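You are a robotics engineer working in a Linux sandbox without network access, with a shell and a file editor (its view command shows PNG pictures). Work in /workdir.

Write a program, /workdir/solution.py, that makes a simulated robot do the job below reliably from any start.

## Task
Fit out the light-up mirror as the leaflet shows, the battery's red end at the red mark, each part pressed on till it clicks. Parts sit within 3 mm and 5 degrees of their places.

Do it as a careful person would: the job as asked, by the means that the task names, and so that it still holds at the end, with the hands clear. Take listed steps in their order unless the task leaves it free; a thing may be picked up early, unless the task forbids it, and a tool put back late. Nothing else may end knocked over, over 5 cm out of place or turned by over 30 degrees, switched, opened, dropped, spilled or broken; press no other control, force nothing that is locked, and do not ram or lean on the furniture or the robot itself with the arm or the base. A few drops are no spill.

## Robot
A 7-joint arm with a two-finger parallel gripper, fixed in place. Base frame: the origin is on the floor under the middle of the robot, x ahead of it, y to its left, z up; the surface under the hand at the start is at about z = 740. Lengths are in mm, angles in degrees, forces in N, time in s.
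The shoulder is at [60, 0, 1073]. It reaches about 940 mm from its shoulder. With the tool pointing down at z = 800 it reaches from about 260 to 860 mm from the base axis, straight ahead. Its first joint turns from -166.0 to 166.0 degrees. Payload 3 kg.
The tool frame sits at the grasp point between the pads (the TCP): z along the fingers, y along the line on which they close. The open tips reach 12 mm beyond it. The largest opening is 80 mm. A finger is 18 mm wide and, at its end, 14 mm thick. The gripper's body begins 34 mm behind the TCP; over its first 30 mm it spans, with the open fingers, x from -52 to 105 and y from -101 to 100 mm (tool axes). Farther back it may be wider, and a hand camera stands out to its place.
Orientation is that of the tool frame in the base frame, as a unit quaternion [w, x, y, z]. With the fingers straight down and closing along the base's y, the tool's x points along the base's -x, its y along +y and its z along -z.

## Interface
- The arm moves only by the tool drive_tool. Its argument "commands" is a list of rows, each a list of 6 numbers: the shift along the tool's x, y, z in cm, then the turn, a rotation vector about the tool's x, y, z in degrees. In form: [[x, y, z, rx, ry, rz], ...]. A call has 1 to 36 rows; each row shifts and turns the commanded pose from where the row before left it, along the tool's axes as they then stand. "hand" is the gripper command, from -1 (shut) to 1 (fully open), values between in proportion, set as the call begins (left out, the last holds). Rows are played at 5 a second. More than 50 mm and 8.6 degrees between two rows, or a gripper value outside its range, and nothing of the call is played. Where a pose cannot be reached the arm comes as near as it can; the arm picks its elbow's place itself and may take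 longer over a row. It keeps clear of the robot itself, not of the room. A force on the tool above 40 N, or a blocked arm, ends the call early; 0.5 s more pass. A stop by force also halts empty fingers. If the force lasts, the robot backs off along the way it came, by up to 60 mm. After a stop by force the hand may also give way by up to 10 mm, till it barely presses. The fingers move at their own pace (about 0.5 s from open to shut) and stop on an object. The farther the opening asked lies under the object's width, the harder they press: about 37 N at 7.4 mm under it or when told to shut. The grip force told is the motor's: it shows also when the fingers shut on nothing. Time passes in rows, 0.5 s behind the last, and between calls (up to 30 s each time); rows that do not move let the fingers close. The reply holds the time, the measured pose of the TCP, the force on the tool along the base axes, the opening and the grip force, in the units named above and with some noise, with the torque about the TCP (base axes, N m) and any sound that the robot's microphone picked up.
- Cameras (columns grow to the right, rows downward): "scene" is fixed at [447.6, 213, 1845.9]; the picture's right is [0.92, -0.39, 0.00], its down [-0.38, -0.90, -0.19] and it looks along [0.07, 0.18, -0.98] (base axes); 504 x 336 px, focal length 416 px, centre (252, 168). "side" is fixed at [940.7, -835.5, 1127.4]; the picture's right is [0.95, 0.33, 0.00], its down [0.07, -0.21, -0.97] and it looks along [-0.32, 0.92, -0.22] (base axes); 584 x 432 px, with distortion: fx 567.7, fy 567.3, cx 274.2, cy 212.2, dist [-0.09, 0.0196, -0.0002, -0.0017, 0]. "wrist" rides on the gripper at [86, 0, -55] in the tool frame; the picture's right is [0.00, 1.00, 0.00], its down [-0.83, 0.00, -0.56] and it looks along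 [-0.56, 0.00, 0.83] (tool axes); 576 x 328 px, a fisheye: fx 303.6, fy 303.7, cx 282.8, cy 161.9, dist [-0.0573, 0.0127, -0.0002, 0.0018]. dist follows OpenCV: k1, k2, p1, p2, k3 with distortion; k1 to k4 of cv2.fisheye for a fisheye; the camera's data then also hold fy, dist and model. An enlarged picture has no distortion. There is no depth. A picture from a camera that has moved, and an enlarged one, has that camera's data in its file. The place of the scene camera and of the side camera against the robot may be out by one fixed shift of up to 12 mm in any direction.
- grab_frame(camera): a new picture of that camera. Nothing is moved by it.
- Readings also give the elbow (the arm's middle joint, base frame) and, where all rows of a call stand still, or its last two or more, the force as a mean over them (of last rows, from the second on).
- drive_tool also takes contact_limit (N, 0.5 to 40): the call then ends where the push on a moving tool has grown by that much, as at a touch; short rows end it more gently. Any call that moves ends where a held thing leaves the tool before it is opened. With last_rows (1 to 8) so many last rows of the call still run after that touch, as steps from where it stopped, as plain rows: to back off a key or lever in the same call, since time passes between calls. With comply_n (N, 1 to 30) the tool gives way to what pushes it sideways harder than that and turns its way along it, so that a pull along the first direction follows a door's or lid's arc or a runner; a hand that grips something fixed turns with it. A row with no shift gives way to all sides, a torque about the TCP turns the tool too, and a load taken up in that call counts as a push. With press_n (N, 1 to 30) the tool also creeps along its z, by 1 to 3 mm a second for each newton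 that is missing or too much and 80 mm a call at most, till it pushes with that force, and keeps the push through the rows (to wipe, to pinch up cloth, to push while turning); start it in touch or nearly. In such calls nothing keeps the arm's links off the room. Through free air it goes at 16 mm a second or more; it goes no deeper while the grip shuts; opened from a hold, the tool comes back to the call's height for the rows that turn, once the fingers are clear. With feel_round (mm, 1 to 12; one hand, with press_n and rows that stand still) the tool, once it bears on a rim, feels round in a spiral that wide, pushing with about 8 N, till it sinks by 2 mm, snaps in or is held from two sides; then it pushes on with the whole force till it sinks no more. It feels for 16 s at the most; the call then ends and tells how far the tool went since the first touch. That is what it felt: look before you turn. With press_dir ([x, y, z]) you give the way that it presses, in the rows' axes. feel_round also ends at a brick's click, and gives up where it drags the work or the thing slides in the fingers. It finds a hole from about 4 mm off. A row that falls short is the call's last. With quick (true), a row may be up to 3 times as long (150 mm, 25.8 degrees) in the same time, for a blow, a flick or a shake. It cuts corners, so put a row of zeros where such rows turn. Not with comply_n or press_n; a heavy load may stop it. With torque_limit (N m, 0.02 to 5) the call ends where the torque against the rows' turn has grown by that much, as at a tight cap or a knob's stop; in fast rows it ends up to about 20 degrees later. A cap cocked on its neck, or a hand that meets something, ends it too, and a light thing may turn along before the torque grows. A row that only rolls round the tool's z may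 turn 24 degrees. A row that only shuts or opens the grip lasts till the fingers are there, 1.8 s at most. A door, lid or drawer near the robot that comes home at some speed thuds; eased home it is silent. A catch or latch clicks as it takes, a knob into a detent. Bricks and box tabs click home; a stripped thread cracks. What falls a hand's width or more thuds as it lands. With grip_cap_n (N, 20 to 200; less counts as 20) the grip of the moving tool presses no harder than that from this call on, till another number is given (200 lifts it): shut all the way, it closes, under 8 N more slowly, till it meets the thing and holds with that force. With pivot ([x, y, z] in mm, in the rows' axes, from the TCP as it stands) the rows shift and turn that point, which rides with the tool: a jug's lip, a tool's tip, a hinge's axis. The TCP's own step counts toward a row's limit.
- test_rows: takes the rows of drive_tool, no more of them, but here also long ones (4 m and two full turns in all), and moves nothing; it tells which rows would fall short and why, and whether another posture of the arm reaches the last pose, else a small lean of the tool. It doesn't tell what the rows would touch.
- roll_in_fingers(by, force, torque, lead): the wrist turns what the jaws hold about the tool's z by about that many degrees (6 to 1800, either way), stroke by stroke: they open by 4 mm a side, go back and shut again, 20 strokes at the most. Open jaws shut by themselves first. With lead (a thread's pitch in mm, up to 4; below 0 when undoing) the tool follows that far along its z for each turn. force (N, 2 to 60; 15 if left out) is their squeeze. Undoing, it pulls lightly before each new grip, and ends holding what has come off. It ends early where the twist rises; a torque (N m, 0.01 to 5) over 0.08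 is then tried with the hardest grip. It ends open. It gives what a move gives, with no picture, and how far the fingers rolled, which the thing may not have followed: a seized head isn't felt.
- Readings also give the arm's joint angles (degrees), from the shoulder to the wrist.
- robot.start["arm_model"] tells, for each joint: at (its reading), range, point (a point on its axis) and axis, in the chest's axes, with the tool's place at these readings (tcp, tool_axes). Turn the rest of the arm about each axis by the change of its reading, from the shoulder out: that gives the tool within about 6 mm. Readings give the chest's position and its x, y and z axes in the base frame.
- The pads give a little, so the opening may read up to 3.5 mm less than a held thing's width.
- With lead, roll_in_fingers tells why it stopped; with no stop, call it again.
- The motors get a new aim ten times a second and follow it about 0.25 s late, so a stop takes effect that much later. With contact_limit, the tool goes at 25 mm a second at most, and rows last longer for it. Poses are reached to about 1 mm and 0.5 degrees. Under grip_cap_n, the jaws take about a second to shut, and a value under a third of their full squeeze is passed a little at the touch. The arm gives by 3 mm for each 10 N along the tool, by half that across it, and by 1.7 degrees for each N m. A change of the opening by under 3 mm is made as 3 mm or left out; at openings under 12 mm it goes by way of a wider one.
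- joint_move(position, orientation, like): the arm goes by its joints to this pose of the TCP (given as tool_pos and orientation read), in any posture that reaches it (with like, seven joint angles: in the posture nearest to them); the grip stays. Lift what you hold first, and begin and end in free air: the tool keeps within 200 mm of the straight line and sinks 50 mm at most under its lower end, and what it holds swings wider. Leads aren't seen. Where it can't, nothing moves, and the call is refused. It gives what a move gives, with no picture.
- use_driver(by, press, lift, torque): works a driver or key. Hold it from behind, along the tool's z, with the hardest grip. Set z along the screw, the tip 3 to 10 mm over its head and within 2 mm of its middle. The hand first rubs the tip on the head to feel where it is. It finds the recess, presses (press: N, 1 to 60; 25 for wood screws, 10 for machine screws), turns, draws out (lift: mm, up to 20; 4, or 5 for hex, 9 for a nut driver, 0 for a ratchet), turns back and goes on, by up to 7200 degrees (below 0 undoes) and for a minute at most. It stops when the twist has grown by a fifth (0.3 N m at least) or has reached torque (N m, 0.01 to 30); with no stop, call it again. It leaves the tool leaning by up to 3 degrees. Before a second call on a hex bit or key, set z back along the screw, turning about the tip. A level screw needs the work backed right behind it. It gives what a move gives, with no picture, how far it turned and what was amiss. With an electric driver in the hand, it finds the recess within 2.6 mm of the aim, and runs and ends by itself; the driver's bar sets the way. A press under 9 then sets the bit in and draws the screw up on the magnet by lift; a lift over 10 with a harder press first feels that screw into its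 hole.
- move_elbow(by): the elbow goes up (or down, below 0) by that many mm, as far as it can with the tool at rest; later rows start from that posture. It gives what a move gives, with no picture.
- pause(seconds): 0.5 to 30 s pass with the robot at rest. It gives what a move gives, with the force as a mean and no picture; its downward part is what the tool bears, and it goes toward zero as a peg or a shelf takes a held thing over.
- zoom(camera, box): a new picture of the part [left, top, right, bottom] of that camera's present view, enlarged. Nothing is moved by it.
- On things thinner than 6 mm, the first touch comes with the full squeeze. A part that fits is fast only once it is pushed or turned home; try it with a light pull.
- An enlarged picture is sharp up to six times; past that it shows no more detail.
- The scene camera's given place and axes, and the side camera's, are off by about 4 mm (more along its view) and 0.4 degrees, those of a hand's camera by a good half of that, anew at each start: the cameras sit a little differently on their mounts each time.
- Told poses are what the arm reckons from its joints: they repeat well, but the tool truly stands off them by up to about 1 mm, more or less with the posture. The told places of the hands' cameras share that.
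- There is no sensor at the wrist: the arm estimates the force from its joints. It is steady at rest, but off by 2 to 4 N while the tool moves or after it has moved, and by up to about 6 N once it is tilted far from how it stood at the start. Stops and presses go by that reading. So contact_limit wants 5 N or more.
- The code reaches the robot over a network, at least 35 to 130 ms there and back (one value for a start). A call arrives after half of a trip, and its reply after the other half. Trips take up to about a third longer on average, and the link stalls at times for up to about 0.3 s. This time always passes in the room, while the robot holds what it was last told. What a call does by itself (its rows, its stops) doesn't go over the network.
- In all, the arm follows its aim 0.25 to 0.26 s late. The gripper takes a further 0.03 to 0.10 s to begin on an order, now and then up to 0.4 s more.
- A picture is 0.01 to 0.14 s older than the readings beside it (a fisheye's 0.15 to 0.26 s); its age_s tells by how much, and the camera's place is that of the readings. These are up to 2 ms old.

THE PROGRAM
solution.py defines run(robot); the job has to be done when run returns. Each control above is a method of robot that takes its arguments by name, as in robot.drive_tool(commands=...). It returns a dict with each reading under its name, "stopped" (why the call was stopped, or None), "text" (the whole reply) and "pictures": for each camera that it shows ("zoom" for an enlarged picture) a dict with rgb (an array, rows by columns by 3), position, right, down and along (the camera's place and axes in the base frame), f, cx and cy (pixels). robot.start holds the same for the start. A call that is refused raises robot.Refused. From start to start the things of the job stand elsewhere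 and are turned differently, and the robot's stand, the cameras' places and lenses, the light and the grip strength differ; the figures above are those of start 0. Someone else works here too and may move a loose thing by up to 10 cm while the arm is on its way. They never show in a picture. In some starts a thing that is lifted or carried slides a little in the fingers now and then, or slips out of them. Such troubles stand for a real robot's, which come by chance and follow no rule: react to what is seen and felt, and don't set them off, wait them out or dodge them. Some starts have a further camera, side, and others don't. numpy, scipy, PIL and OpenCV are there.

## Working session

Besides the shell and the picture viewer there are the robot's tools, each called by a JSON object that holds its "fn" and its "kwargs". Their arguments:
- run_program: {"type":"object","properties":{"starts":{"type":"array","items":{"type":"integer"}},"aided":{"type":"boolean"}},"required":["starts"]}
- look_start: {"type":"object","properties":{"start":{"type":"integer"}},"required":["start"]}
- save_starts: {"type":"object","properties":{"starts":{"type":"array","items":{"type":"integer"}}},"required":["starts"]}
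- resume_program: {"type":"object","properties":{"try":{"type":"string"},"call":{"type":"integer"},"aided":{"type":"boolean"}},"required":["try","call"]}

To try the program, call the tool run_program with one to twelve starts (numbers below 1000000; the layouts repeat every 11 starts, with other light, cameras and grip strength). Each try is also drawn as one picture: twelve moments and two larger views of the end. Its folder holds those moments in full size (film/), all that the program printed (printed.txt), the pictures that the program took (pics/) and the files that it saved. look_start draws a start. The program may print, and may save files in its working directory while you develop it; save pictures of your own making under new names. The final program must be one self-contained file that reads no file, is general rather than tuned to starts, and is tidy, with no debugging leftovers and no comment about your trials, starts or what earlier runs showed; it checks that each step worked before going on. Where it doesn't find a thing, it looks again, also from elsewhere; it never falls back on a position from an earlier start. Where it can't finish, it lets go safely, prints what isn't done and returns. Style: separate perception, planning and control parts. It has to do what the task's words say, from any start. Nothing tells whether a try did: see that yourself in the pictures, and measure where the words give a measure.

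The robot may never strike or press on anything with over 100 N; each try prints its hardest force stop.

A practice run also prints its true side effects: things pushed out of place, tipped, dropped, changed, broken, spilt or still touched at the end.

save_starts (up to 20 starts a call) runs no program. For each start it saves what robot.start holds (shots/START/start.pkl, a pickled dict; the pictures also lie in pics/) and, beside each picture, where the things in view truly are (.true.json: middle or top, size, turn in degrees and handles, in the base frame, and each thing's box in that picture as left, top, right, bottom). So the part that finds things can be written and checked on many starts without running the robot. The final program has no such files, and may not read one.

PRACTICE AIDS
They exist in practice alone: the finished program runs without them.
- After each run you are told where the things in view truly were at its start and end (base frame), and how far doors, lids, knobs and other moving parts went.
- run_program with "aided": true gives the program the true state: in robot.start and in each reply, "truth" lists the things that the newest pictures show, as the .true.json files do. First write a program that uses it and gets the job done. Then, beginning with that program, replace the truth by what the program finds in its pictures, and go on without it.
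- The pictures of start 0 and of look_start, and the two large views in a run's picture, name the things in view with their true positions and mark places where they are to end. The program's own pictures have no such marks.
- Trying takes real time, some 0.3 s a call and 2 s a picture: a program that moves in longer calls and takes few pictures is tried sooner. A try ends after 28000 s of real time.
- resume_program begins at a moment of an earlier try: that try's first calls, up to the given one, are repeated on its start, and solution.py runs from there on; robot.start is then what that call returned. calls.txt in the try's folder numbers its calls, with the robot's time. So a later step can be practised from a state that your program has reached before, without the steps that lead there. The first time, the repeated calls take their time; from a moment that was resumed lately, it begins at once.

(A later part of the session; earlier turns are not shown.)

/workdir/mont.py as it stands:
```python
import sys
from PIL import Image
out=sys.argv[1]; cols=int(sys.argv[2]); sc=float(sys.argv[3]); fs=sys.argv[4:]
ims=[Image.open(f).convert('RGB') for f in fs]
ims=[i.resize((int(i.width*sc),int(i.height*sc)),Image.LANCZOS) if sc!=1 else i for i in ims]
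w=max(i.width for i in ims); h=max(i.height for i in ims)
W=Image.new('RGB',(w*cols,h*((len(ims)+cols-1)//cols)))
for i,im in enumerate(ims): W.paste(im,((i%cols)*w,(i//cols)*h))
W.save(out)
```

View /workdir/m1.png

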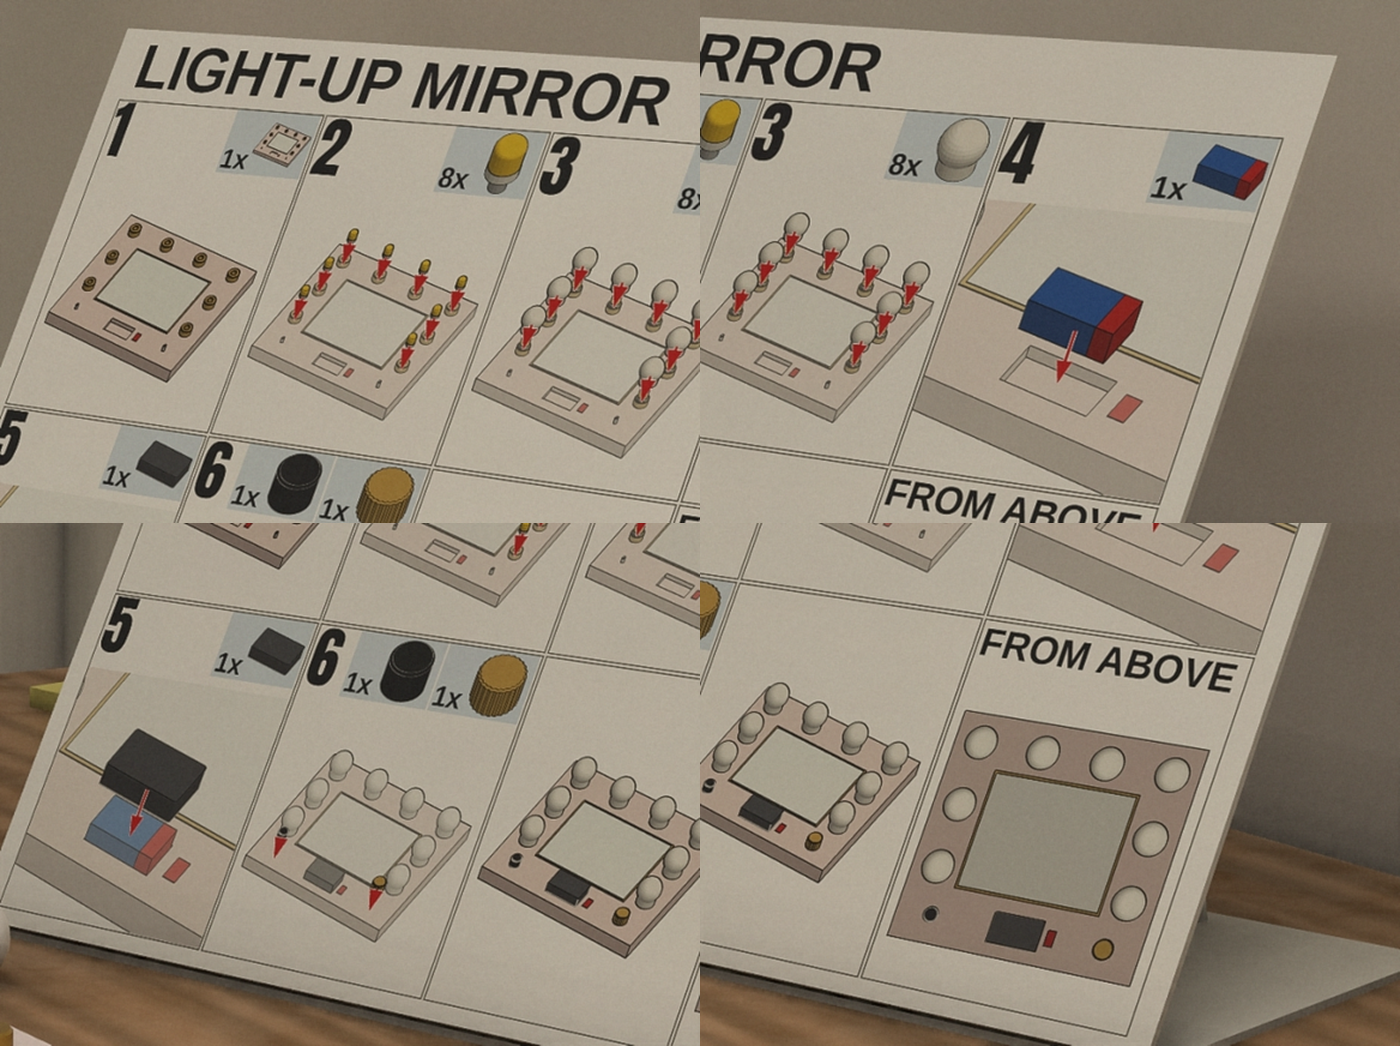

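View /workdir/m2.png

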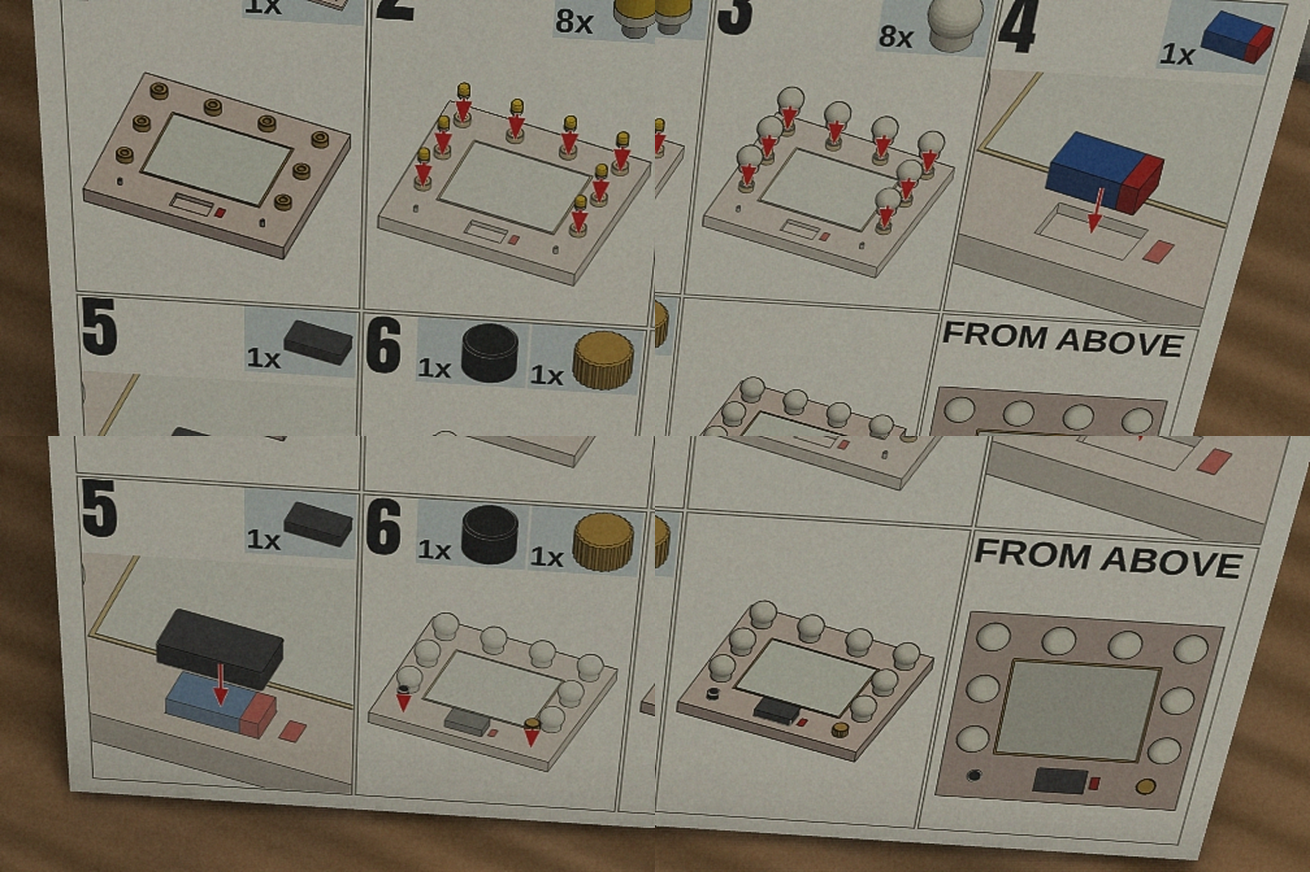

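View /workdir/m3.png

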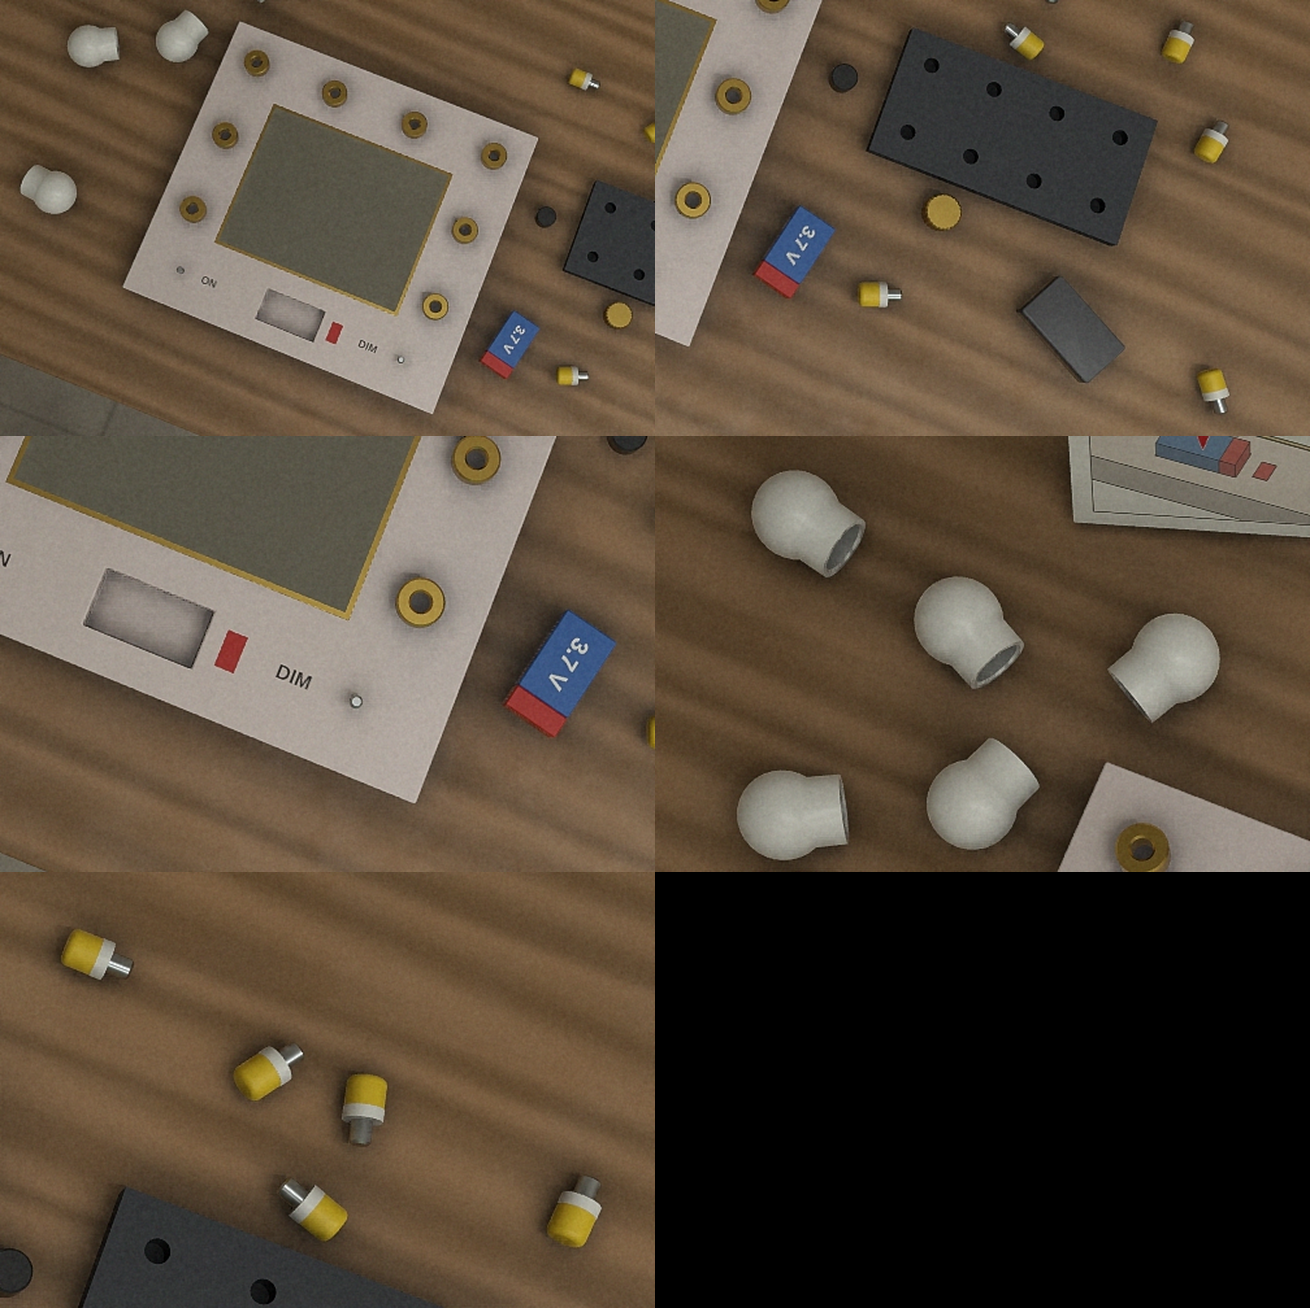

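```bash
cd /workdir; python3 - <<'E'
import json,collections,pickle
for i in range(11):
    d=json.load(open(f'shots/{i}/pics/000_scene.true.json'))
    s=pickle.load(open(f'shots/{i}/start.pkl','rb'))
    print(i,collections.Counter(t['name'] for t in d['things']), s['tool_pos'], list(s['pictures']), s['arm_model']['point'][0], s['chest position'])
    print('   ',[ (t['centre'],t['yaw'],t['size']) for t in d['things'] if 'frame' in t['name']])
    for n in ('lamp','globe'):
        print('   ',n,[ (int(t['centre'][0]),int(t['centre'][1]),t['tilt']) for t in d['things'] if n in t['name']])
    print('   ',{c:(p['position'].tolist(),p['f'],p['rgb'].shape) for c,p in s['pictures'].items()})
E
cat > solution.py <<'E'
import numpy as np
from scipy.spatial.transform import Rotation as Ro
def quat(R):
    q=Ro.from_matrix(R).as_quat(); return [q[3],q[0],q[1],q[2]]
def run(robot):
    c=robot.start['pictures']['side']
    P=np.array([700,-150,1000.])
    for yaw in (19,109,199):
        R=Ro.from_euler('z',yaw,degrees=True).as_matrix()@np.diag([-1,1,-1.])
        try:
            r=robot.joint_move(position=list(P),orientation=quat(R))
        except robot.Refused as e:
            print(e); continue
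        print(r['text'])
        d=P+[0,0,60]-c['position']
        u=c['cx']+c['f']*(d@c['right'])/(d@c['along']); v=c['cy']+c['f']*(d@c['down'])/(d@c['along'])
        robot.zoom(camera='side',box=[u-110,v-80,u+110,v+80])
        robot.zoom(camera='side',box=[u-55,v-15,u+55,v+65])
    robot.grab_frame(camera='wrist')
E
```

```text
0 Counter({'plug-in lamp': 8, 'frosted globe': 7, 'mirror frame': 1}) [60.8, 455.1, 1026.3] ['scene', 'wrist', 'side'] [60.0, 0.0, 0.0] [-0.0, 0.1, 1073.1]
    [([490.0, 362.0, 759.0], -45.0, [296.0, 266.0, 38.0])]
    lamp [(826, 284, 90), (799, 314, 90), (789, 258, 90), (875, 145, 90), (628, 143, 90), (756, 383, 90), (800, 0, 90), (886, 214, 90)]
    globe [(182, 628, 85), (448, 645, 85), (424, 569, 85), (264, 482, 85), (118, 519, 85), (525, 593, 85), (347, 595, 85)]
    {'scene': ([447.6, 213.0, 1845.9], 415.7, (336, 504, 3)), 'wrist': ([-24.5, 454.5, 1081.1], 303.6, (328, 576, 3)), 'side': ([940.7, -835.5, 1127.4], 567.7, (432, 584, 3))}
1 Counter({'plug-in lamp': 8, 'frosted globe': 7, 'mirror frame': 1}) [418.2, 188.0, 1087.5] ['scene', 'wrist', 'side'] [60.0, 0.0, 0.0] [0.1, -0.0, 1073.1]
    [([483.0, 350.0, 759.0], -116.0, [296.0, 266.0, 38.0])]
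    lamp [(541, 46, 90), (832, 87, 90), (848, 258, 90), (658, -53, 90), (630, 33, 90), (592, 166, 90), (601, 88, 90), (705, -33, 90)]
    globe [(259, 443, 85), (414, 592, 85), (169, 660, 85), (291, 526, 85), (325, 606, 85), (165, 466, 85), (356, 680, 85)]
    {'scene': ([421.8, 134.4, 1853.1], 313.1, (336, 504, 3)), 'wrist': ([332.6, 187.4, 1142.3], 303.6, (328, 576, 3)), 'side': ([789.8, -543.2, 1180.8], 501.2, (432, 584, 3))}
2 Counter({'plug-in lamp': 8, 'frosted globe': 7, 'mirror frame': 1}) [439.0, 322.9, 1061.9] ['scene', 'wrist', 'side'] [60.0, 0.0, 0.0] [-0.0, -0.1, 1073.1]
    [([409.0, 447.0, 759.0], 46.0, [296.0, 266.0, 38.0])]
    lamp [(646, 486, 90), (464, 260, 90), (617, 154, 90), (572, 211, 90), (728, 128, 90), (522, 314, 90), (601, 349, 90), (508, 235, 90)]
    globe [(616, 547, 85), (358, 692, 85), (115, 816, 85), (450, 698, 85), (202, 628, 85), (255, 577, 85), (168, 755, 85)]
    {'scene': ([505.7, 71.3, 2153.2], 461.6, (336, 504, 3)), 'wrist': ([353.4, 322.2, 1116.7], 303.6, (328, 576, 3)), 'side': ([974.5, -217.3, 1251.3], 468.3, (432, 584, 3))}
3 Counter({'plug-in lamp': 8, 'frosted globe': 7, 'mirror frame': 1}) [424.7, 169.1, 1078.4] ['scene', 'wrist', 'side'] [60.0, 0.0, 0.0] [-0.0, -0.0, 1073.0]
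    [([416.0, 292.0, 759.0], -34.0, [296.0, 266.0, 38.0])]
    lamp [(493, 37, 90), (569, 82, 90), (583, 409, 90), (611, 143, 90), (877, 227, 90), (873, 135, 90), (652, 359, 90), (642, 95, 90)]
    globe [(370, 535, 0), (530, 488, 85), (303, 719, 85), (309, 558, 85), (346, 626, 85), (453, 569, 85), (280, 467, 85)]
    {'scene': ([281.2, 78.6, 2173.9], 461.6, (336, 504, 3)), 'wrist': ([338.8, 168.5, 1133.0], 303.6, (328, 576, 3)), 'side': ([1040.1, -736.4, 1387.4], 567.7, (432, 584, 3))}
4 Counter({'plug-in lamp': 8, 'frosted globe': 7, 'mirror frame': 1}) [244.2, 405.1, 1069.7] ['scene', 'wrist', 'side'] [60.0, 0.0, 0.0] [-0.1, 0.1, 1073.0]
    [([396.0, 396.0, 759.0], -45.0, [296.0, 266.0, 38.0])]
    lamp [(625, 141, 90), (808, 314, 90), (556, 523, 90), (536, 8, 90), (733, 299, 90), (474, 183, 90), (788, 156, 90), (631, 72, 90)]
    globe [(485, 563, 85), (222, 604, 85), (111, 678, 85), (258, 811, 85), (199, 515, 85), (318, 634, 85), (305, 236, 85)]
    {'scene': ([140.5, 292.8, 1869.6], 320.0, (336, 504, 3)), 'wrist': ([158.4, 404.6, 1124.2], 303.6, (328, 576, 3)), 'side': ([570.6, -584.4, 1114.7], 567.7, (432, 584, 3))}
5 Counter({'plug-in lamp': 8, 'frosted globe': 7, 'mirror frame': 1}) [383.8, 257.9, 997.4] ['scene', 'wrist', 'side'] [60.0, 0.0, 0.0] [-0.1, -0.1, 1073.0]
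    [([461.0, 399.0, 759.0], -142.0, [296.0, 266.0, 38.0])]
    lamp [(814, 137, 90), (479, 18, 90), (577, 159, 90), (398, 121, 90), (665, 18, 90), (570, -7, 90), (530, 179, 90), (498, 124, 90)]
    globe [(74, 689, 85), (264, 571, 85), (212, 479, 85), (156, 387, 85), (152, 611, 85), (396, 754, 85), (351, 600, 85)]
    {'scene': ([327.0, 201.7, 1879.1], 329.2, (336, 504, 3)), 'wrist': ([298.2, 257.3, 1052.2], 303.6, (328, 576, 3)), 'side': ([-526.3, 373.1, 1267.3], 552.2, (432, 584, 3))}
6 Counter({'plug-in lamp': 8, 'frosted globe': 7, 'mirror frame': 1}) [446.3, 18.1, 983.8] ['scene', 'wrist', 'side'] [60.0, 0.0, 0.0] [0.1, 0.1, 1072.9]
    [([526.0, 304.0, 759.0], -55.0, [296.0, 266.0, 38.0])]
    lamp [(856, 175, 90), (425, 119, 90), (693, -56, 90), (797, 6, 90), (784, 325, 90), (867, 13, 90), (710, 28, 90), (771, -36, 90)]
    globe [(247, 356, 85), (398, 593, 85), (212, 624, 85), (311, 396, 85), (249, 474, 85), (434, 705, 85), (160, 391, 85)]
    {'scene': ([629.4, 355.1, 1855.1], 374.3, (336, 504, 3)), 'wrist': ([360.8, 17.6, 1038.4], 303.6, (328, 576, 3)), 'side': ([854.1, -496.7, 1257.5], 478.6, (432, 584, 3))}
7 Counter({'plug-in lamp': 8, 'frosted globe': 7, 'mirror frame': 1}) [416.4, -281.1, 1049.1] ['scene', 'wrist', 'side'] [60.0, 0.0, 0.0] [0.0, -0.0, 1072.8]
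    [([680.0, 31.0, 759.0], 174.0, [296.0, 266.0, 38.0])]
    lamp [(462, -215, 90), (601, -460, 90), (488, -265, 90), (794, -361, 90), (511, -159, 90), (552, -404, 90), (644, -147, 90), (711, -197, 90)]
    globe [(829, 278, 85), (782, 366, 85), (545, 371, 85), (425, -13, 85), (459, 184, 85), (555, 224, 85), (678, 311, 85)]
    {'scene': ([251.5, 390.3, 2119.9], 461.6, (336, 504, 3)), 'wrist': ([330.8, -281.8, 1103.9], 303.6, (328, 576, 3)), 'side': ([-61.2, 634.2, 1202.1], 538.6, (432, 584, 3))}
8 Counter({'plug-in lamp': 8, 'frosted globe': 7, 'mirror frame': 1}) [456.9, 163.0, 986.4] ['scene', 'wrist', 'side'] [60.0, 0.0, 0.0] [-0.0, 0.1, 1073.0]
    [([396.0, 467.0, 759.0], -45.0, [296.0, 266.0, 38.0])]
    lamp [(774, 203, 90), (518, 80, 90), (721, 120, 90), (489, 120, 90), (531, 237, 90), (554, 202, 90), (450, 222, 90), (611, 435, 90)]
    globe [(277, 725, 85), (246, 592, 85), (253, 840, 85), (212, 393, 85), (174, 637, 85), (142, 712, 85), (81, 566, 85)]
    {'scene': ([593.4, 669.0, 1821.2], 460.4, (336, 504, 3)), 'wrist': ([371.2, 162.2, 1041.1], 303.6, (328, 576, 3)), 'side': ([267.4, -470.5, 1182.6], 500.4, (432, 584, 3))}
9 Counter({'plug-in lamp': 8, 'frosted globe': 7, 'mirror frame': 1}) [451.7, 307.7, 1054.3] ['scene', 'wrist', 'side'] [60.0, 0.0, 0.0] [0.0, 0.1, 1073.1]
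    [([589.0, -108.0, 759.0], -91.0, [296.0, 266.0, 38.0])]
    lamp [(714, -380, 90), (450, -419, 90), (363, -393, 90), (353, -314, 90), (484, -298, 90), (701, -292, 90), (526, -479, 90), (411, -159, 90)]
    globe [(696, 111, 85), (714, 182, 85), (423, 131, 85), (451, 215, 85), (389, 32, 85), (594, 366, 85), (530, 112, 85)]
    {'scene': ([211.6, -174.1, 1840.9], 455.2, (336, 504, 3)), 'wrist': ([366.0, 307.2, 1108.8], 303.6, (328, 576, 3)), 'side': ([-25.9, -828.4, 1070.7], 496.0, (432, 584, 3))}
10 Counter({'plug-in lamp': 8, 'frosted globe': 7, 'mirror frame': 1}) [427.0, 362.0, 993.7] ['scene', 'wrist', 'side'] [60.0, 0.0, 0.0] [-0.1, -0.0, 1073.1]
    [([431.0, 361.0, 759.0], -45.0, [296.0, 266.0, 38.0])]
    lamp [(703, -50, 90), (486, 125, 90), (810, 126, 90), (780, 41, 90), (430, 99, 90), (625, 299, 90), (502, 25, 90), (537, 209, 90)]
    globe [(213, 654, 85), (479, 636, 85), (391, 720, 85), (193, 427, 85), (210, 513, 85), (244, 575, 85), (107, 495, 85)]
    {'scene': ([233.0, 220.5, 1818.4], 348.3, (336, 504, 3)), 'wrist': ([341.3, 361.5, 1048.4], 303.6, (328, 576, 3)), 'side': ([976.7, -438.5, 1058.6], 562.5, (432, 584, 3))}
```

{"fn": "run_program", "kwargs": {"starts": [0], "aided": true}}

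```text
start 0: the program ran to its end; ended at 10 s after 10 calls; force stops 0; side effects: none; picture: runs/004_start0/film.png
truly, at the start (base frame, mm): mirror frame middle [490.0, 362.0, 759.0], turned -45.0 degrees; plug-in lamp middle [826.0, 284.0, 748.0], turned -123.0 degrees; frosted globe middle [182.0, 628.0, 758.0], turned -36.0 degrees; plug-in lamp middle [799.0, 314.0, 748.0], turned 9.0 degrees; frosted globe middle [448.0, 645.0, 758.0], turned -162.0 degrees; plug-in lamp middle [789.0, 258.0, 748.0], turned 116.0 degrees; frosted globe middle [424.0, 569.0, 758.0], turned -65.0 degrees; plug-in lamp middle [875.0, 145.0, 748.0], turned 33.0 degrees; frosted globe middle [264.0, 482.0, 758.0], turned 39.0 degrees; plug-in lamp middle [628.0, 143.0, 748.0], turned -24.0 degrees; frosted globe middle [118.0, 519.0, 758.0], turned -45.0 degrees; plug-in lamp middle [756.0, 383.0, 748.0], turned -46.0 degrees; frosted globe middle [525.0, 593.0, 758.0], turned 107.0 degrees; plug-in lamp middle [800.0, 0.0, 748.0], turned -99.0 degrees; frosted globe middle [347.0, 595.0, 758.0], turned -106.0 degrees; plug-in lamp middle [886.0, 214.0, 748.0], turned 39.0 degrees
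truly, at the end (base frame, mm): mirror frame middle [490.0, 362.0, 759.0], turned -45.0 degrees; plug-in lamp middle [826.0, 284.0, 748.0], turned -123.0 degrees; frosted globe middle [182.0, 628.0, 758.0], turned -36.0 degrees; plug-in lamp middle [799.0, 314.0, 748.0], turned 9.0 degrees; frosted globe middle [448.0, 645.0, 758.0], turned -162.0 degrees; plug-in lamp middle [789.0, 258.0, 748.0], turned 116.0 degrees; frosted globe middle [424.0, 569.0, 758.0], turned -65.0 degrees; plug-in lamp middle [875.0, 145.0, 748.0], turned 33.0 degrees; frosted globe middle [264.0, 482.0, 758.0], turned 39.0 degrees; plug-in lamp middle [628.0, 143.0, 748.0], turned -24.0 degrees; frosted globe middle [118.0, 519.0, 758.0], turned -45.0 degrees; plug-in lamp middle [756.0, 383.0, 748.0], turned -46.0 degrees; frosted globe middle [525.0, 593.0, 758.0], turned 107.0 degrees; plug-in lamp middle [800.0, 0.0, 748.0], turned -99.0 degrees; frosted globe middle [347.0, 595.0, 758.0], turned -106.0 degrees; plug-in lamp middle [886.0, 214.0, 748.0], turned 39.0 degrees
time_s: 4.0
tool_pos: [700.2, -150.2, 999.5]
orientation: [0.0, -0.165, 0.986, 0.002]
wrist_force: [-0.6, 2.3, -0.9]
moment: [-0.03, -0.02, -0.01]
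finger_gap: 80.0
grip_force: 0.1
joint angles: [-24.8, 23.2, 13.2, 98.0, -5.7, 59.5, -28.7]
elbow: [247.8, -66.1, 1331.7]
chest position: [-0.0, 0.1, 1073.1]
chest axes: [[1.0, -0.0001, 0.0], [0.0001, 1.0, 0.0], [0.0, 0.0, 1.0]]
time_s: 6.9
tool_pos: [699.8, -150.2, 999.9]
orientation: [0.001, 0.814, -0.581, 0.0]
wrist_force: [-2.5, 2.1, -1.0]
moment: [-0.16, -0.23, 0.02]
finger_gap: 80.0
grip_force: 0.1
joint angles: [-49.4, 29.1, 42.7, 97.5, -22.0, 62.1, -108.8]
elbow: [237.2, -120.1, 1320.0]
chest position: [-0.0, 0.1, 1073.1]
chest axes: [[1.0, 0.0, 0.0], [0.0, 1.0, 0.0], [0.0, 0.0, 1.0]]
time_s: 9.7
tool_pos: [699.9, -150.1, 999.7]
orientation: [0.0, 0.986, 0.166, 0.001]
wrist_force: [-0.8, 1.1, -0.5]
moment: [-0.09, -0.12, 0.08]
finger_gap: 80.0
grip_force: 0.2
joint angles: [-71.2, 61.6, 84.1, 94.0, -61.9, 82.8, -179.5]
elbow: [228.8, -241.1, 1215.8]
chest position: [0.1, 0.1, 1073.1]
chest axes: [[1.0, 0.0, -0.0001], [0.0, 1.0, 0.0], [0.0001, 0.0, 1.0]]
```

```bash
cd /workdir/runs/004_start0/pics; ls; python3 /workdir/mont.py /workdir/m1.png 2 1.1 *zoom*.png
```

```text
000_scene.json
000_scene.png
000_side.json
000_side.png
000_wrist.json
000_wrist.png
002_zoom.json
002_zoom.png
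003_zoom.json
003_zoom.png
006_zoom.json
006_zoom.png
007_zoom.json
007_zoom.png
009_zoom.json
009_zoom.png
010_zoom.json
010_zoom.png
011_wrist.json
011_wrist.png
```

View /workdir/m1.png

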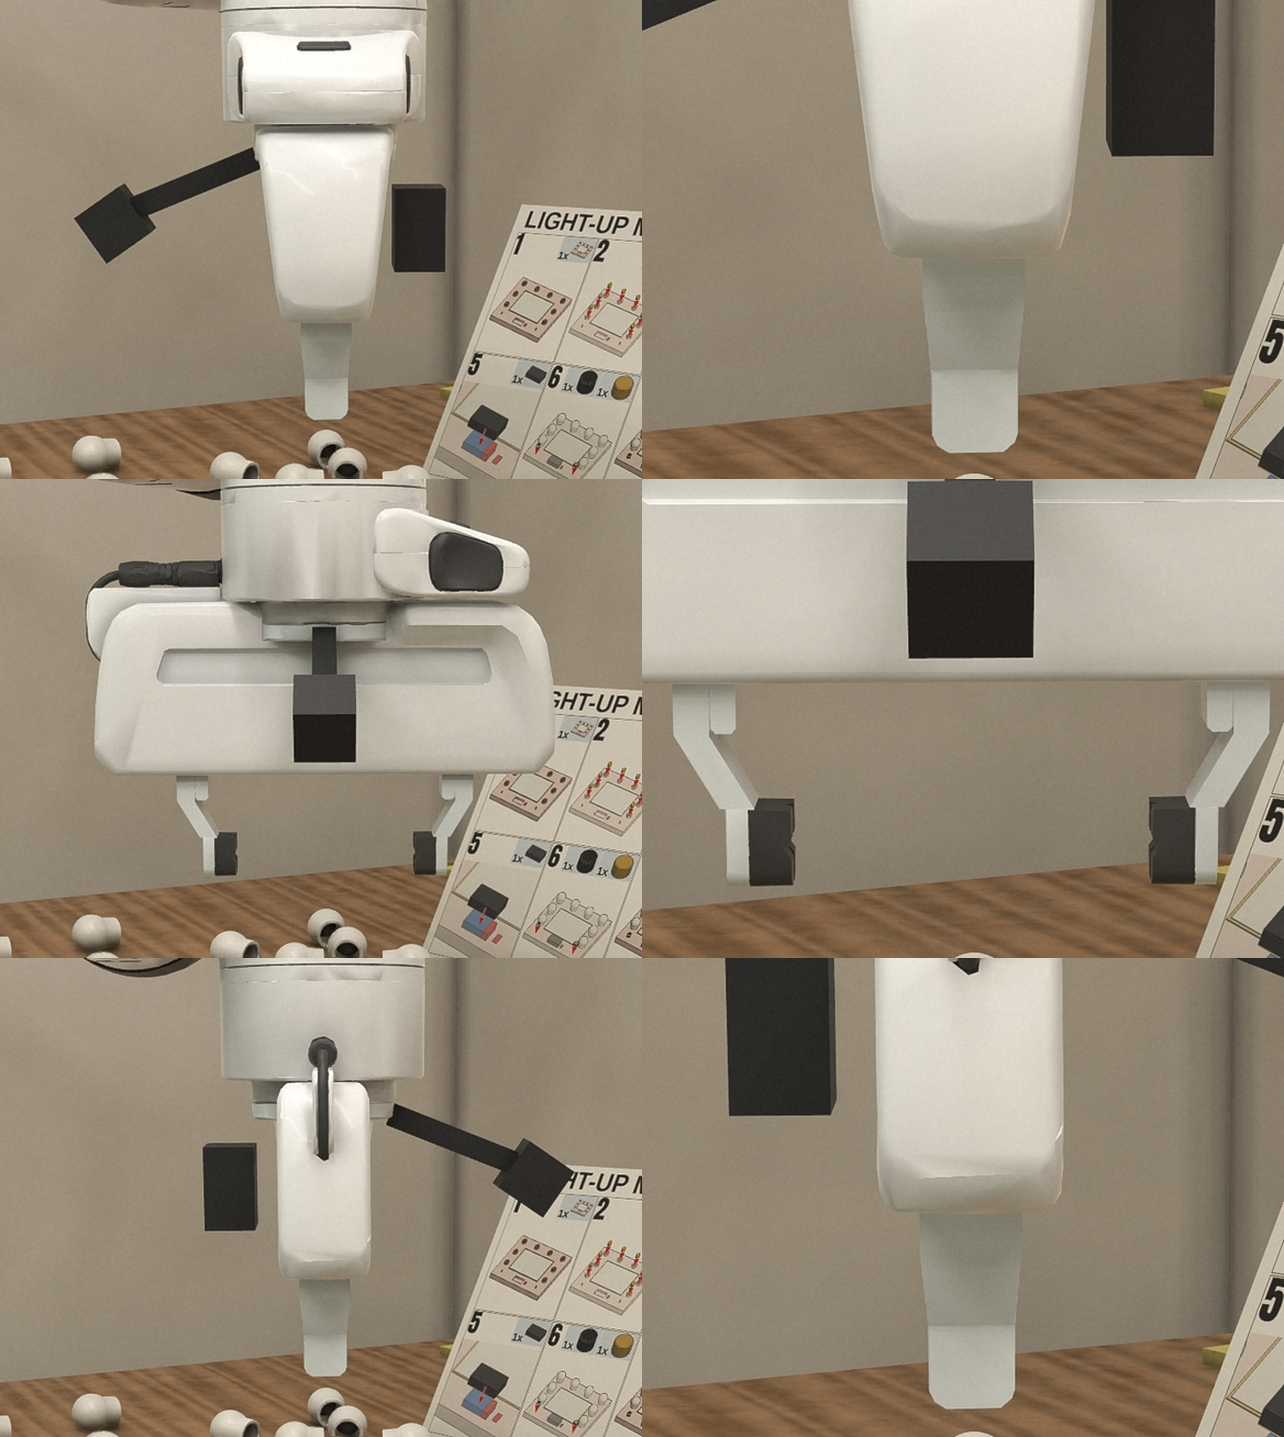

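```bash
mkdir -p /workdir/dev && cd /workdir && cat > dev/base.py <<'E'
import numpy as np, cv2, pickle, time
from scipy.spatial.transform import Rotation

def unit(v):
    v = np.asarray(v, float)
    return v / np.linalg.norm(v, axis=-1, keepdims=True)
def rot(axis, deg):
    return Rotation.from_rotvec(unit(axis) * np.radians(deg)).as_matrix()
def pose(R, p):
    T = np.eye(4); T[:3, :3] = R; T[:3, 3] = p
    return T
def tool_axes(yaw, pitch=0.0):
    """x (camera side) points to heading yaw; pitch>0 lowers the camera side."""
    return rot([0,0,1], yaw) @ rot([0,1,0], pitch) @ np.diag([1., -1., -1.])
def heading(deg):
    return np.array([np.cos(np.radians(deg)), np.sin(np.radians(deg)), 0.])

class Kin:
    def __init__(s, start):
        m = start['arm_model']; A = np.array(start['chest axes']); c = np.array(start['chest position'])
        s.q0 = np.radians(m['at']); s.lim = np.radians(m['range'])
        s.pts = c + np.array(m['point']) @ A; s.axes = unit(np.array(m['axis']) @ A)
        s.R0 = Rotation.from_matrix((np.array(m['tool_axes']) @ A).T).as_matrix(); s.p0 = c + np.array(m['tcp']) @ A
        s.K = np.array([np.cross(np.eye(3), a) for a in s.axes]); s.KK = s.K @ s.K
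    def fk(s, q):
        n = len(q); R = np.tile(np.eye(3), (n,1,1)); t = np.zeros((n,3)); P = np.empty((n,7,3)); A = np.empty((n,7,3))
        d = q - s.q0
        for j in range(7):
            P[:,j] = R @ s.pts[j] + t; A[:,j] = R @ s.axes[j]
            R = R @ (np.eye(3) + np.sin(d[:,j])[:,None,None]*s.K[j] + (1-np.cos(d[:,j]))[:,None,None]*s.KK[j])
            t = P[:,j] - R @ s.pts[j]
        return R @ s.R0, R @ s.p0 + t, P, A
    def ik(s, T, q, it=60, pull=0.15):
        q = q.copy(); lo, hi = s.lim[:,0]+.05, s.lim[:,1]-.05
        mid = s.lim.mean(1); half = (s.lim[:,1]-s.lim[:,0])/2
        for k in range(it):
            R,p,P,A = s.fk(q)
            e = np.concatenate([(T[:,:3,3]-p)/300, Rotation.from_matrix(T[:,:3,:3] @ R.transpose(0,2,1)).as_rotvec()],1)
            J = np.concatenate([np.cross(A, p[:,None]-P)/300, A],2).transpose(0,2,1)
            Jp = J.transpose(0,2,1) @ np.linalg.inv(J @ J.transpose(0,2,1) + 1e-3*np.eye(6))
            u = (q-mid)/half; g = -u**5*2; g[:,2] -= 0.6*q[:,2]
            g *= pull if k < it-12 else 0
            dq = (Jp @ (e - (J @ g[...,None])[...,0])[...,None])[...,0] + g
            dq /= np.maximum(1, np.abs(dq).max(1, keepdims=True)/0.35)
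            q = np.clip(q+dq, lo, hi)
        return q, (np.linalg.norm(e[:,:3],axis=1)*300 < 1) & (np.linalg.norm(e[:,3:],axis=1) < .005)
    def solve(s, T):
        az = np.arctan2(T[1,3], T[0,3]-60)
        seeds = np.array([[az, .3, 0, 1.9, 0, 1.0, r] for r in np.radians([-160,-45,70])])
        q, ok = s.ik(np.tile(T,(3,1,1)), seeds)
        cost = (((q-s.lim.mean(1))/(s.lim[:,1]-s.lim[:,0])*2)**6).sum(1) + q[:,2]**2*.3 + 100*~ok
        i = cost.argmin()
        return q[i], ok[i]

class Cam:
    def __init__(s, d):
        s.rgb = d.get('rgb'); s.p = np.array(d['position'], float)
        s.R = Rotation.from_matrix(np.array([d['right'], d['down'], d['along']])).as_matrix()
        s.f = np.array([d['f'], d.get('fy', d['f'])]); s.c = np.array([d['cx'], d['cy']])
        s.model = d.get('model'); s.dist = np.array(d.get('dist', []), float)
    def project(s, P):
        X = (np.asarray(P, float) - s.p) @ s.R.T
        if s.model == 'fisheye':
            r = np.maximum(np.hypot(X[...,0], X[...,1]), 1e-9); t = np.arctan2(r, X[...,2]); k = s.dist
            xy = X[...,:2] * (t*(1+k[0]*t**2+k[1]*t**4+k[2]*t**6+k[3]*t**8)/r)[...,None]
        else:
            xy = X[...,:2] / X[...,2:]
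            if s.model:
                k1,k2,p1,p2,k3 = s.dist; x,y = xy[...,0],xy[...,1]; r2 = x*x+y*y; g = 1+k1*r2+k2*r2**2+k3*r2**3
                xy = np.stack([x*g+2*p1*x*y+p2*(r2+2*x*x), y*g+p1*(r2+2*y*y)+2*p2*x*y],-1)
        return xy*s.f + s.c
    def ray(s, uv):
        xy = (np.asarray(uv,float)-s.c)/s.f
        if s.model == 'fisheye':
            r = np.maximum(np.linalg.norm(xy,axis=-1),1e-9); t = r.copy(); k = s.dist
            for _ in range(10): t = r/(1+k[0]*t**2+k[1]*t**4+k[2]*t**6+k[3]*t**8)
            d = np.concatenate([xy*(np.sin(t)/r)[...,None], np.cos(t)[...,None]],-1)
        else:
            d = unit(np.concatenate([xy, np.ones_like(xy[...,:1])],-1))
        return d @ s.R
    def hit(s, uv, z):
        d = s.ray(uv); return s.p + d*((z-s.p[2])/d[...,2])[...,None]

class Bot:
    def __init__(s, robot):
        s.r = robot; s.last = robot.start; s.log = []; s.shots = []
        try: s.kin = Kin(robot.start)
        except KeyError: s.kin = Kin(pickle.load(open('/workdir/shots/0/start.pkl','rb')))
    @property
    def T(s):
        w,x,y,z = s.last['orientation']
        return pose(Rotation.from_quat([x,y,z,w]).as_matrix(), s.last['tool_pos'])
    def say(s, tag=''):
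        l = s.last
        extra = [t for t in l['text'].split('\n') if t.split(':')[0] not in ('time_s','tool_pos','orientation','wrist_force','moment','finger_gap','grip_force','joint angles','elbow','chest position','chest axes')]
        print(tag, 't', l['time_s'], l['tool_pos'], 'F', l['wrist_force'], 'gap', l['finger_gap'], l['grip_force'], 'q', np.round(l['joint angles']).astype(int).tolist(), l['stopped'], extra)
    def jump(s, T):
        q, ok = s.kin.solve(T); x,y,z,w = Rotation.from_matrix(T[:3,:3]).as_quat()
        if not ok: print('no ik')
        s.last = s.r.joint_move(position=T[:3,3].tolist(), orientation=[w,x,y,z], like=np.degrees(q).tolist())
    def rows(s, Ts, step=40, turn=8):
        cur = s.T; out = []
        for T in Ts:
            rv = Rotation.from_matrix(cur[:3,:3].T @ T[:3,:3]).as_rotvec(); d = T[:3,3]-cur[:3,3]
            n = max(1, int(np.ceil(max(np.linalg.norm(d)/step, np.degrees(np.linalg.norm(rv))/turn))))
            for i in range(n):
                R = cur[:3,:3] @ Rotation.from_rotvec(rv*i/n).as_matrix()
                out.append([*(R.T @ d/n/10), *np.degrees(rv/n)])
            cur = T
        return [[float(v) for v in r] for r in out]
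    def line(s, *Ts, step=40, turn=8, rest=0, **kw):
        s.last = s.r.drive_tool(commands=s.rows(Ts, step, turn)+[[0]*6]*rest, **kw)
    def grip(s, gap, n=3, **kw):
        s.last = s.r.drive_tool(commands=[[0]*6]*n, hand=gap/40-1, **kw)
    def keep(s, r, name, tag):
        d = r['pictures'][name]; s.shots.append(dict(tag=tag, pic=d, T=s.T, truth=r.get('truth'), gap=s.last['finger_gap'])); return Cam(d)
    def grab(s, cam='wrist', tag=''):
        return s.keep(s.r.grab_frame(camera=cam), cam, tag)
    def zoom(s, box, cam='wrist', tag=''):
        return s.keep(s.r.zoom(camera=cam, box=[float(b) for b in box]), 'zoom', tag)
    def zoom_at(s, c, P, k, cam='wrist', tag=''):
        h, w = c.rgb.shape[:2]; u, v = c.project(P); a, b = w/2/k, h/2/k
        u = np.clip(u, a, w-a); v = np.clip(v, b, h-b)
        return s.zoom([u-a, v-b, u+a, v+b], cam, tag)
    def view_pose(s, P, yaw, dist, pitch=-34):
        R = tool_axes(yaw, pitch); along = R @ np.array([-.5623,0,.827])
        return pose(R, np.asarray(P,float) - along*dist - R @ np.array([85.5,0,-55]))
    def save(s):
        pickle.dump(s.shots, open('shots.pkl','wb'))
E
cat > dev/e1.py <<'E'
def run(robot):
    b = Bot(robot)
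    C = np.array([490,362,766.])
    for yaw in (200,290,20,110):
        b.jump(b.view_pose(C, yaw, 330)); b.say('view')
        b.last = robot.pause(seconds=0.5); b.say('pause')
        c = b.grab(tag='frame')
    T = b.view_pose(C, 200, 250)
    b.jump(T)
    for i in range(3):
        b.line(T); b.say('line'); print(b.last.get('pictures',{}).keys())
    T2 = b.view_pose(C+[-100,-200,0], 160, 250)
    b.line(T2); b.say('line2'); print(T2[:3,3], np.degrees(b.kin.solve(T2)[0]).round())
    b.grip(30); b.say('grip')
    b.grab(tag='g30')
    b.grip(0); b.say('grip')
    c=b.grab(tag='g0')
    z=b.zoom([200,220,380,328])
    print({k:v for k,v in b.shots[-1]['pic'].items() if k!='rgb'}); print({k:v for k,v in b.shots[-2]['pic'].items() if k!='rgb'})
    print(robot.test_rows(commands=[[0,0,1,0,0,0],[-80,0,0,0,0,0]]))
    b.save()
E
cat dev/base.py dev/e1.py > solution.py
python3 - <<'E'
import sys; sys.path.insert(0,'/workdir/dev')
from base import *
s=pickle.load(open('/workdir/shots/0/start.pkl','rb'))
k=Kin(s)
R,p,P,A=k.fk(np.radians([[-24.8, 23.2, 13.2, 98.0, -5.7, 59.5, -28.7],[-71.2, 61.6, 84.1, 94.0, -61.9, 82.8, -179.5]])); print(p, R)
print(tool_axes(0,20)[:,0])
t=time.time(); print(k.solve(pose(tool_axes(200),[500,300,800]))); print(time.time()-t)
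E
```

```text
[[ 700.54581432 -150.32554712 1000.605661  ]
 [ 700.05488806 -150.47827854 1000.39498863]] [[[-9.45615726e-01 -3.25285547e-01  4.60380397e-04]
  [-3.25280484e-01  9.45607260e-01  4.41773074e-03]
  [-1.87236301e-03  4.02772290e-03 -9.99990136e-01]]

 [[ 9.45268368e-01  3.26287200e-01  2.09172882e-03]
  [ 3.26288059e-01 -9.45270383e-01 -7.39387243e-05]
  [ 1.95312405e-03  7.52398075e-04 -9.99997810e-01]]]
[ 0.93969262  0.         -0.34202014]
(array([ 0.64798592,  0.44657558, -0.04487176,  2.2693238 ,  0.04689926,
        0.42641637,  0.21597678]), np.True_)
0.015630245208740234
```

{"fn": "run_program", "kwargs": {"starts": [0]}}

```text
start 0: the program ran to its end; ended at 29 s after 23 calls; force stops 0; side effects: none; picture: runs/005_start0/film.png
truly, at the start (base frame, mm): mirror frame middle [490.0, 362.0, 759.0], turned -45.0 degrees; plug-in lamp middle [826.0, 284.0, 748.0], turned -123.0 degrees; frosted globe middle [182.0, 628.0, 758.0], turned -36.0 degrees; plug-in lamp middle [799.0, 314.0, 748.0], turned 9.0 degrees; frosted globe middle [448.0, 645.0, 758.0], turned -162.0 degrees; plug-in lamp middle [789.0, 258.0, 748.0], turned 116.0 degrees; frosted globe middle [424.0, 569.0, 758.0], turned -65.0 degrees; plug-in lamp middle [875.0, 145.0, 748.0], turned 33.0 degrees; frosted globe middle [264.0, 482.0, 758.0], turned 39.0 degrees; plug-in lamp middle [628.0, 143.0, 748.0], turned -24.0 degrees; frosted globe middle [118.0, 519.0, 758.0], turned -45.0 degrees; plug-in lamp middle [756.0, 383.0, 748.0], turned -46.0 degrees; frosted globe middle [525.0, 593.0, 758.0], turned 107.0 degrees; plug-in lamp middle [800.0, 0.0, 748.0], turned -99.0 degrees; frosted globe middle [347.0, 595.0, 758.0], turned -106.0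 degrees; plug-in lamp middle [886.0, 214.0, 748.0], turned 39.0 degrees
truly, at the end (base frame, mm): mirror frame middle [490.0, 362.0, 759.0], turned -45.0 degrees; plug-in lamp middle [826.0, 284.0, 748.0], turned -123.0 degrees; frosted globe middle [182.0, 628.0, 758.0], turned -36.0 degrees; plug-in lamp middle [799.0, 314.0, 748.0], turned 9.0 degrees; frosted globe middle [448.0, 645.0, 758.0], turned -162.0 degrees; plug-in lamp middle [789.0, 258.0, 748.0], turned 116.0 degrees; frosted globe middle [424.0, 569.0, 758.0], turned -65.0 degrees; plug-in lamp middle [875.0, 145.0, 748.0], turned 33.0 degrees; frosted globe middle [264.0, 482.0, 758.0], turned 39.0 degrees; plug-in lamp middle [628.0, 143.0, 748.0], turned -24.0 degrees; frosted globe middle [118.0, 519.0, 758.0], turned -45.0 degrees; plug-in lamp middle [756.0, 383.0, 748.0], turned -46.0 degrees; frosted globe middle [525.0, 593.0, 758.0], turned 107.0 degrees; plug-in lamp middle [800.0, 0.0, 748.0], turned -99.0 degrees; frosted globe middle [347.0, 595.0, 758.0], turned -106.0 degrees; plug-in lamp middle [886.0, 214.0, 748.0], turned 39.0 degrees
.1 q [38, -6, 0, 145, -53, 12, -113] None []
pause t 12.3 [453.7, 348.6, 1003.0] F [-2.3, 0.3, -0.6] gap 80.0 0.0 q [38, -6, 0, 145, -53, 12, -113] None ['mean force: [-2.3, 0.32, -0.55]']
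view t 17.4 [503.2, 325.4, 1002.5] F [-2.0, 1.5, -0.4] gap 80.0 0.1 q [29, 4, -1, 127, 44, 52, 70] None []
pause t 18.5 [503.2, 325.3, 1002.3] F [-2.0, 1.6, -0.4] gap 80.0 0.1 q [29, 4, -1, 127, 44, 52, 69] None ['mean force: [-1.96, 1.52, -0.44]']
line t 21.5 [526.6, 375.4, 922.6] F [-3.4, 1.6, -2.1] gap 80.0 0.1 q [35, 39, 0, 82, 9, 92, 14] None ["joints allow a turn about the tool's z of: [110.0, -260.0]"]
dict_keys([])
line t 22.2 [526.5, 375.6, 922.7] F [-3.3, 1.2, -1.9] gap 80.0 0.1 q [36, 39, 0, 81, 8, 93, 14] None ["joints allow a turn about the tool's z of: [110.0, -260.0]"]
dict_keys([])
line t 23.0 [527.7, 375.0, 922.8] F [-4.0, 0.8, -1.9] gap 80.0 0.1 q [35, 39, 0, 81, 9, 92, 13] None ["joints allow a turn about the tool's z of: [110.0, -260.0]"]
dict_keys([])
line2 t 25.1 [425.6, 148.5, 922.9] F [-4.2, 2.8, -0.2] gap 80.0 0.0 q [24, 4, -9, 137, 20, 70, 22] None ["joints allow a turn about the tool's z of: [90.0, -230.0]"]
[426.83433333 148.59339907 922.60400079] [ 14.   4.   0. 136.  19.  70.  22.]
grip t 26.7 [425.8, 148.9, 923.0] F [-5.3, 3.8, -2.0] gap 30.4 0.1 q [24, 4, -9, 136, 20, 70, 22] None ['mean force: [-4.92, 3.66, -1.77]', "joints allow a turn about the tool's z of: [90.0, -230.0]"]
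grip t 28.4 [425.8, 148.9, 923.0] F [-5.3, 3.8, -2.0] gap 0.0 26.0 q [24, 4, -9, 136, 20, 70, 22] None ['mean force: [-5.31, 3.76, -2.01]', "joints allow a turn about the tool's z of: [90.0, -230.0]"]
{'position': array([ 387.4,  162.4, 1016.2]), 'right': array([ 0.3431,  0.9393, -0.0026]), 'down': array([ 0.9393, -0.3431,  0.0048]), 'along': array([ 0.0037, -0.0041, -1.    ]), 'f': 818.6, 'cx': 262.7, 'cy': -58.9, 'age_s': 0.217}
{'position': array([ 387.4,  162.4, 1016.2]), 'right': array([ 0.3431,  0.9393, -0.0026]), 'down': array([ 0.9393, -0.3431,  0.0048]), 'along': array([ 0.0037, -0.0041, -1.    ]), 'f': 303.6, 'cx': 282.8, 'cy': 161.9, 'fy': 303.7, 'dist': array([-0.0573,  0.0127, -0.0002,  0.0018]), 'model': 'fisheye', 'age_s': 0.193}
{'stopped': None, 'text': 'would fall short: row 2 (row 2: the arm is stretched; short by 405.0 mm and 0.0 degrees; no clear posture reaches the last pose from here)', 'would fall short': 'row 2 (row 2: the arm is stretched; short by 405.0 mm and 0.0 degrees; no clear posture reaches the last pose from here)', 'pictures': {}}
```

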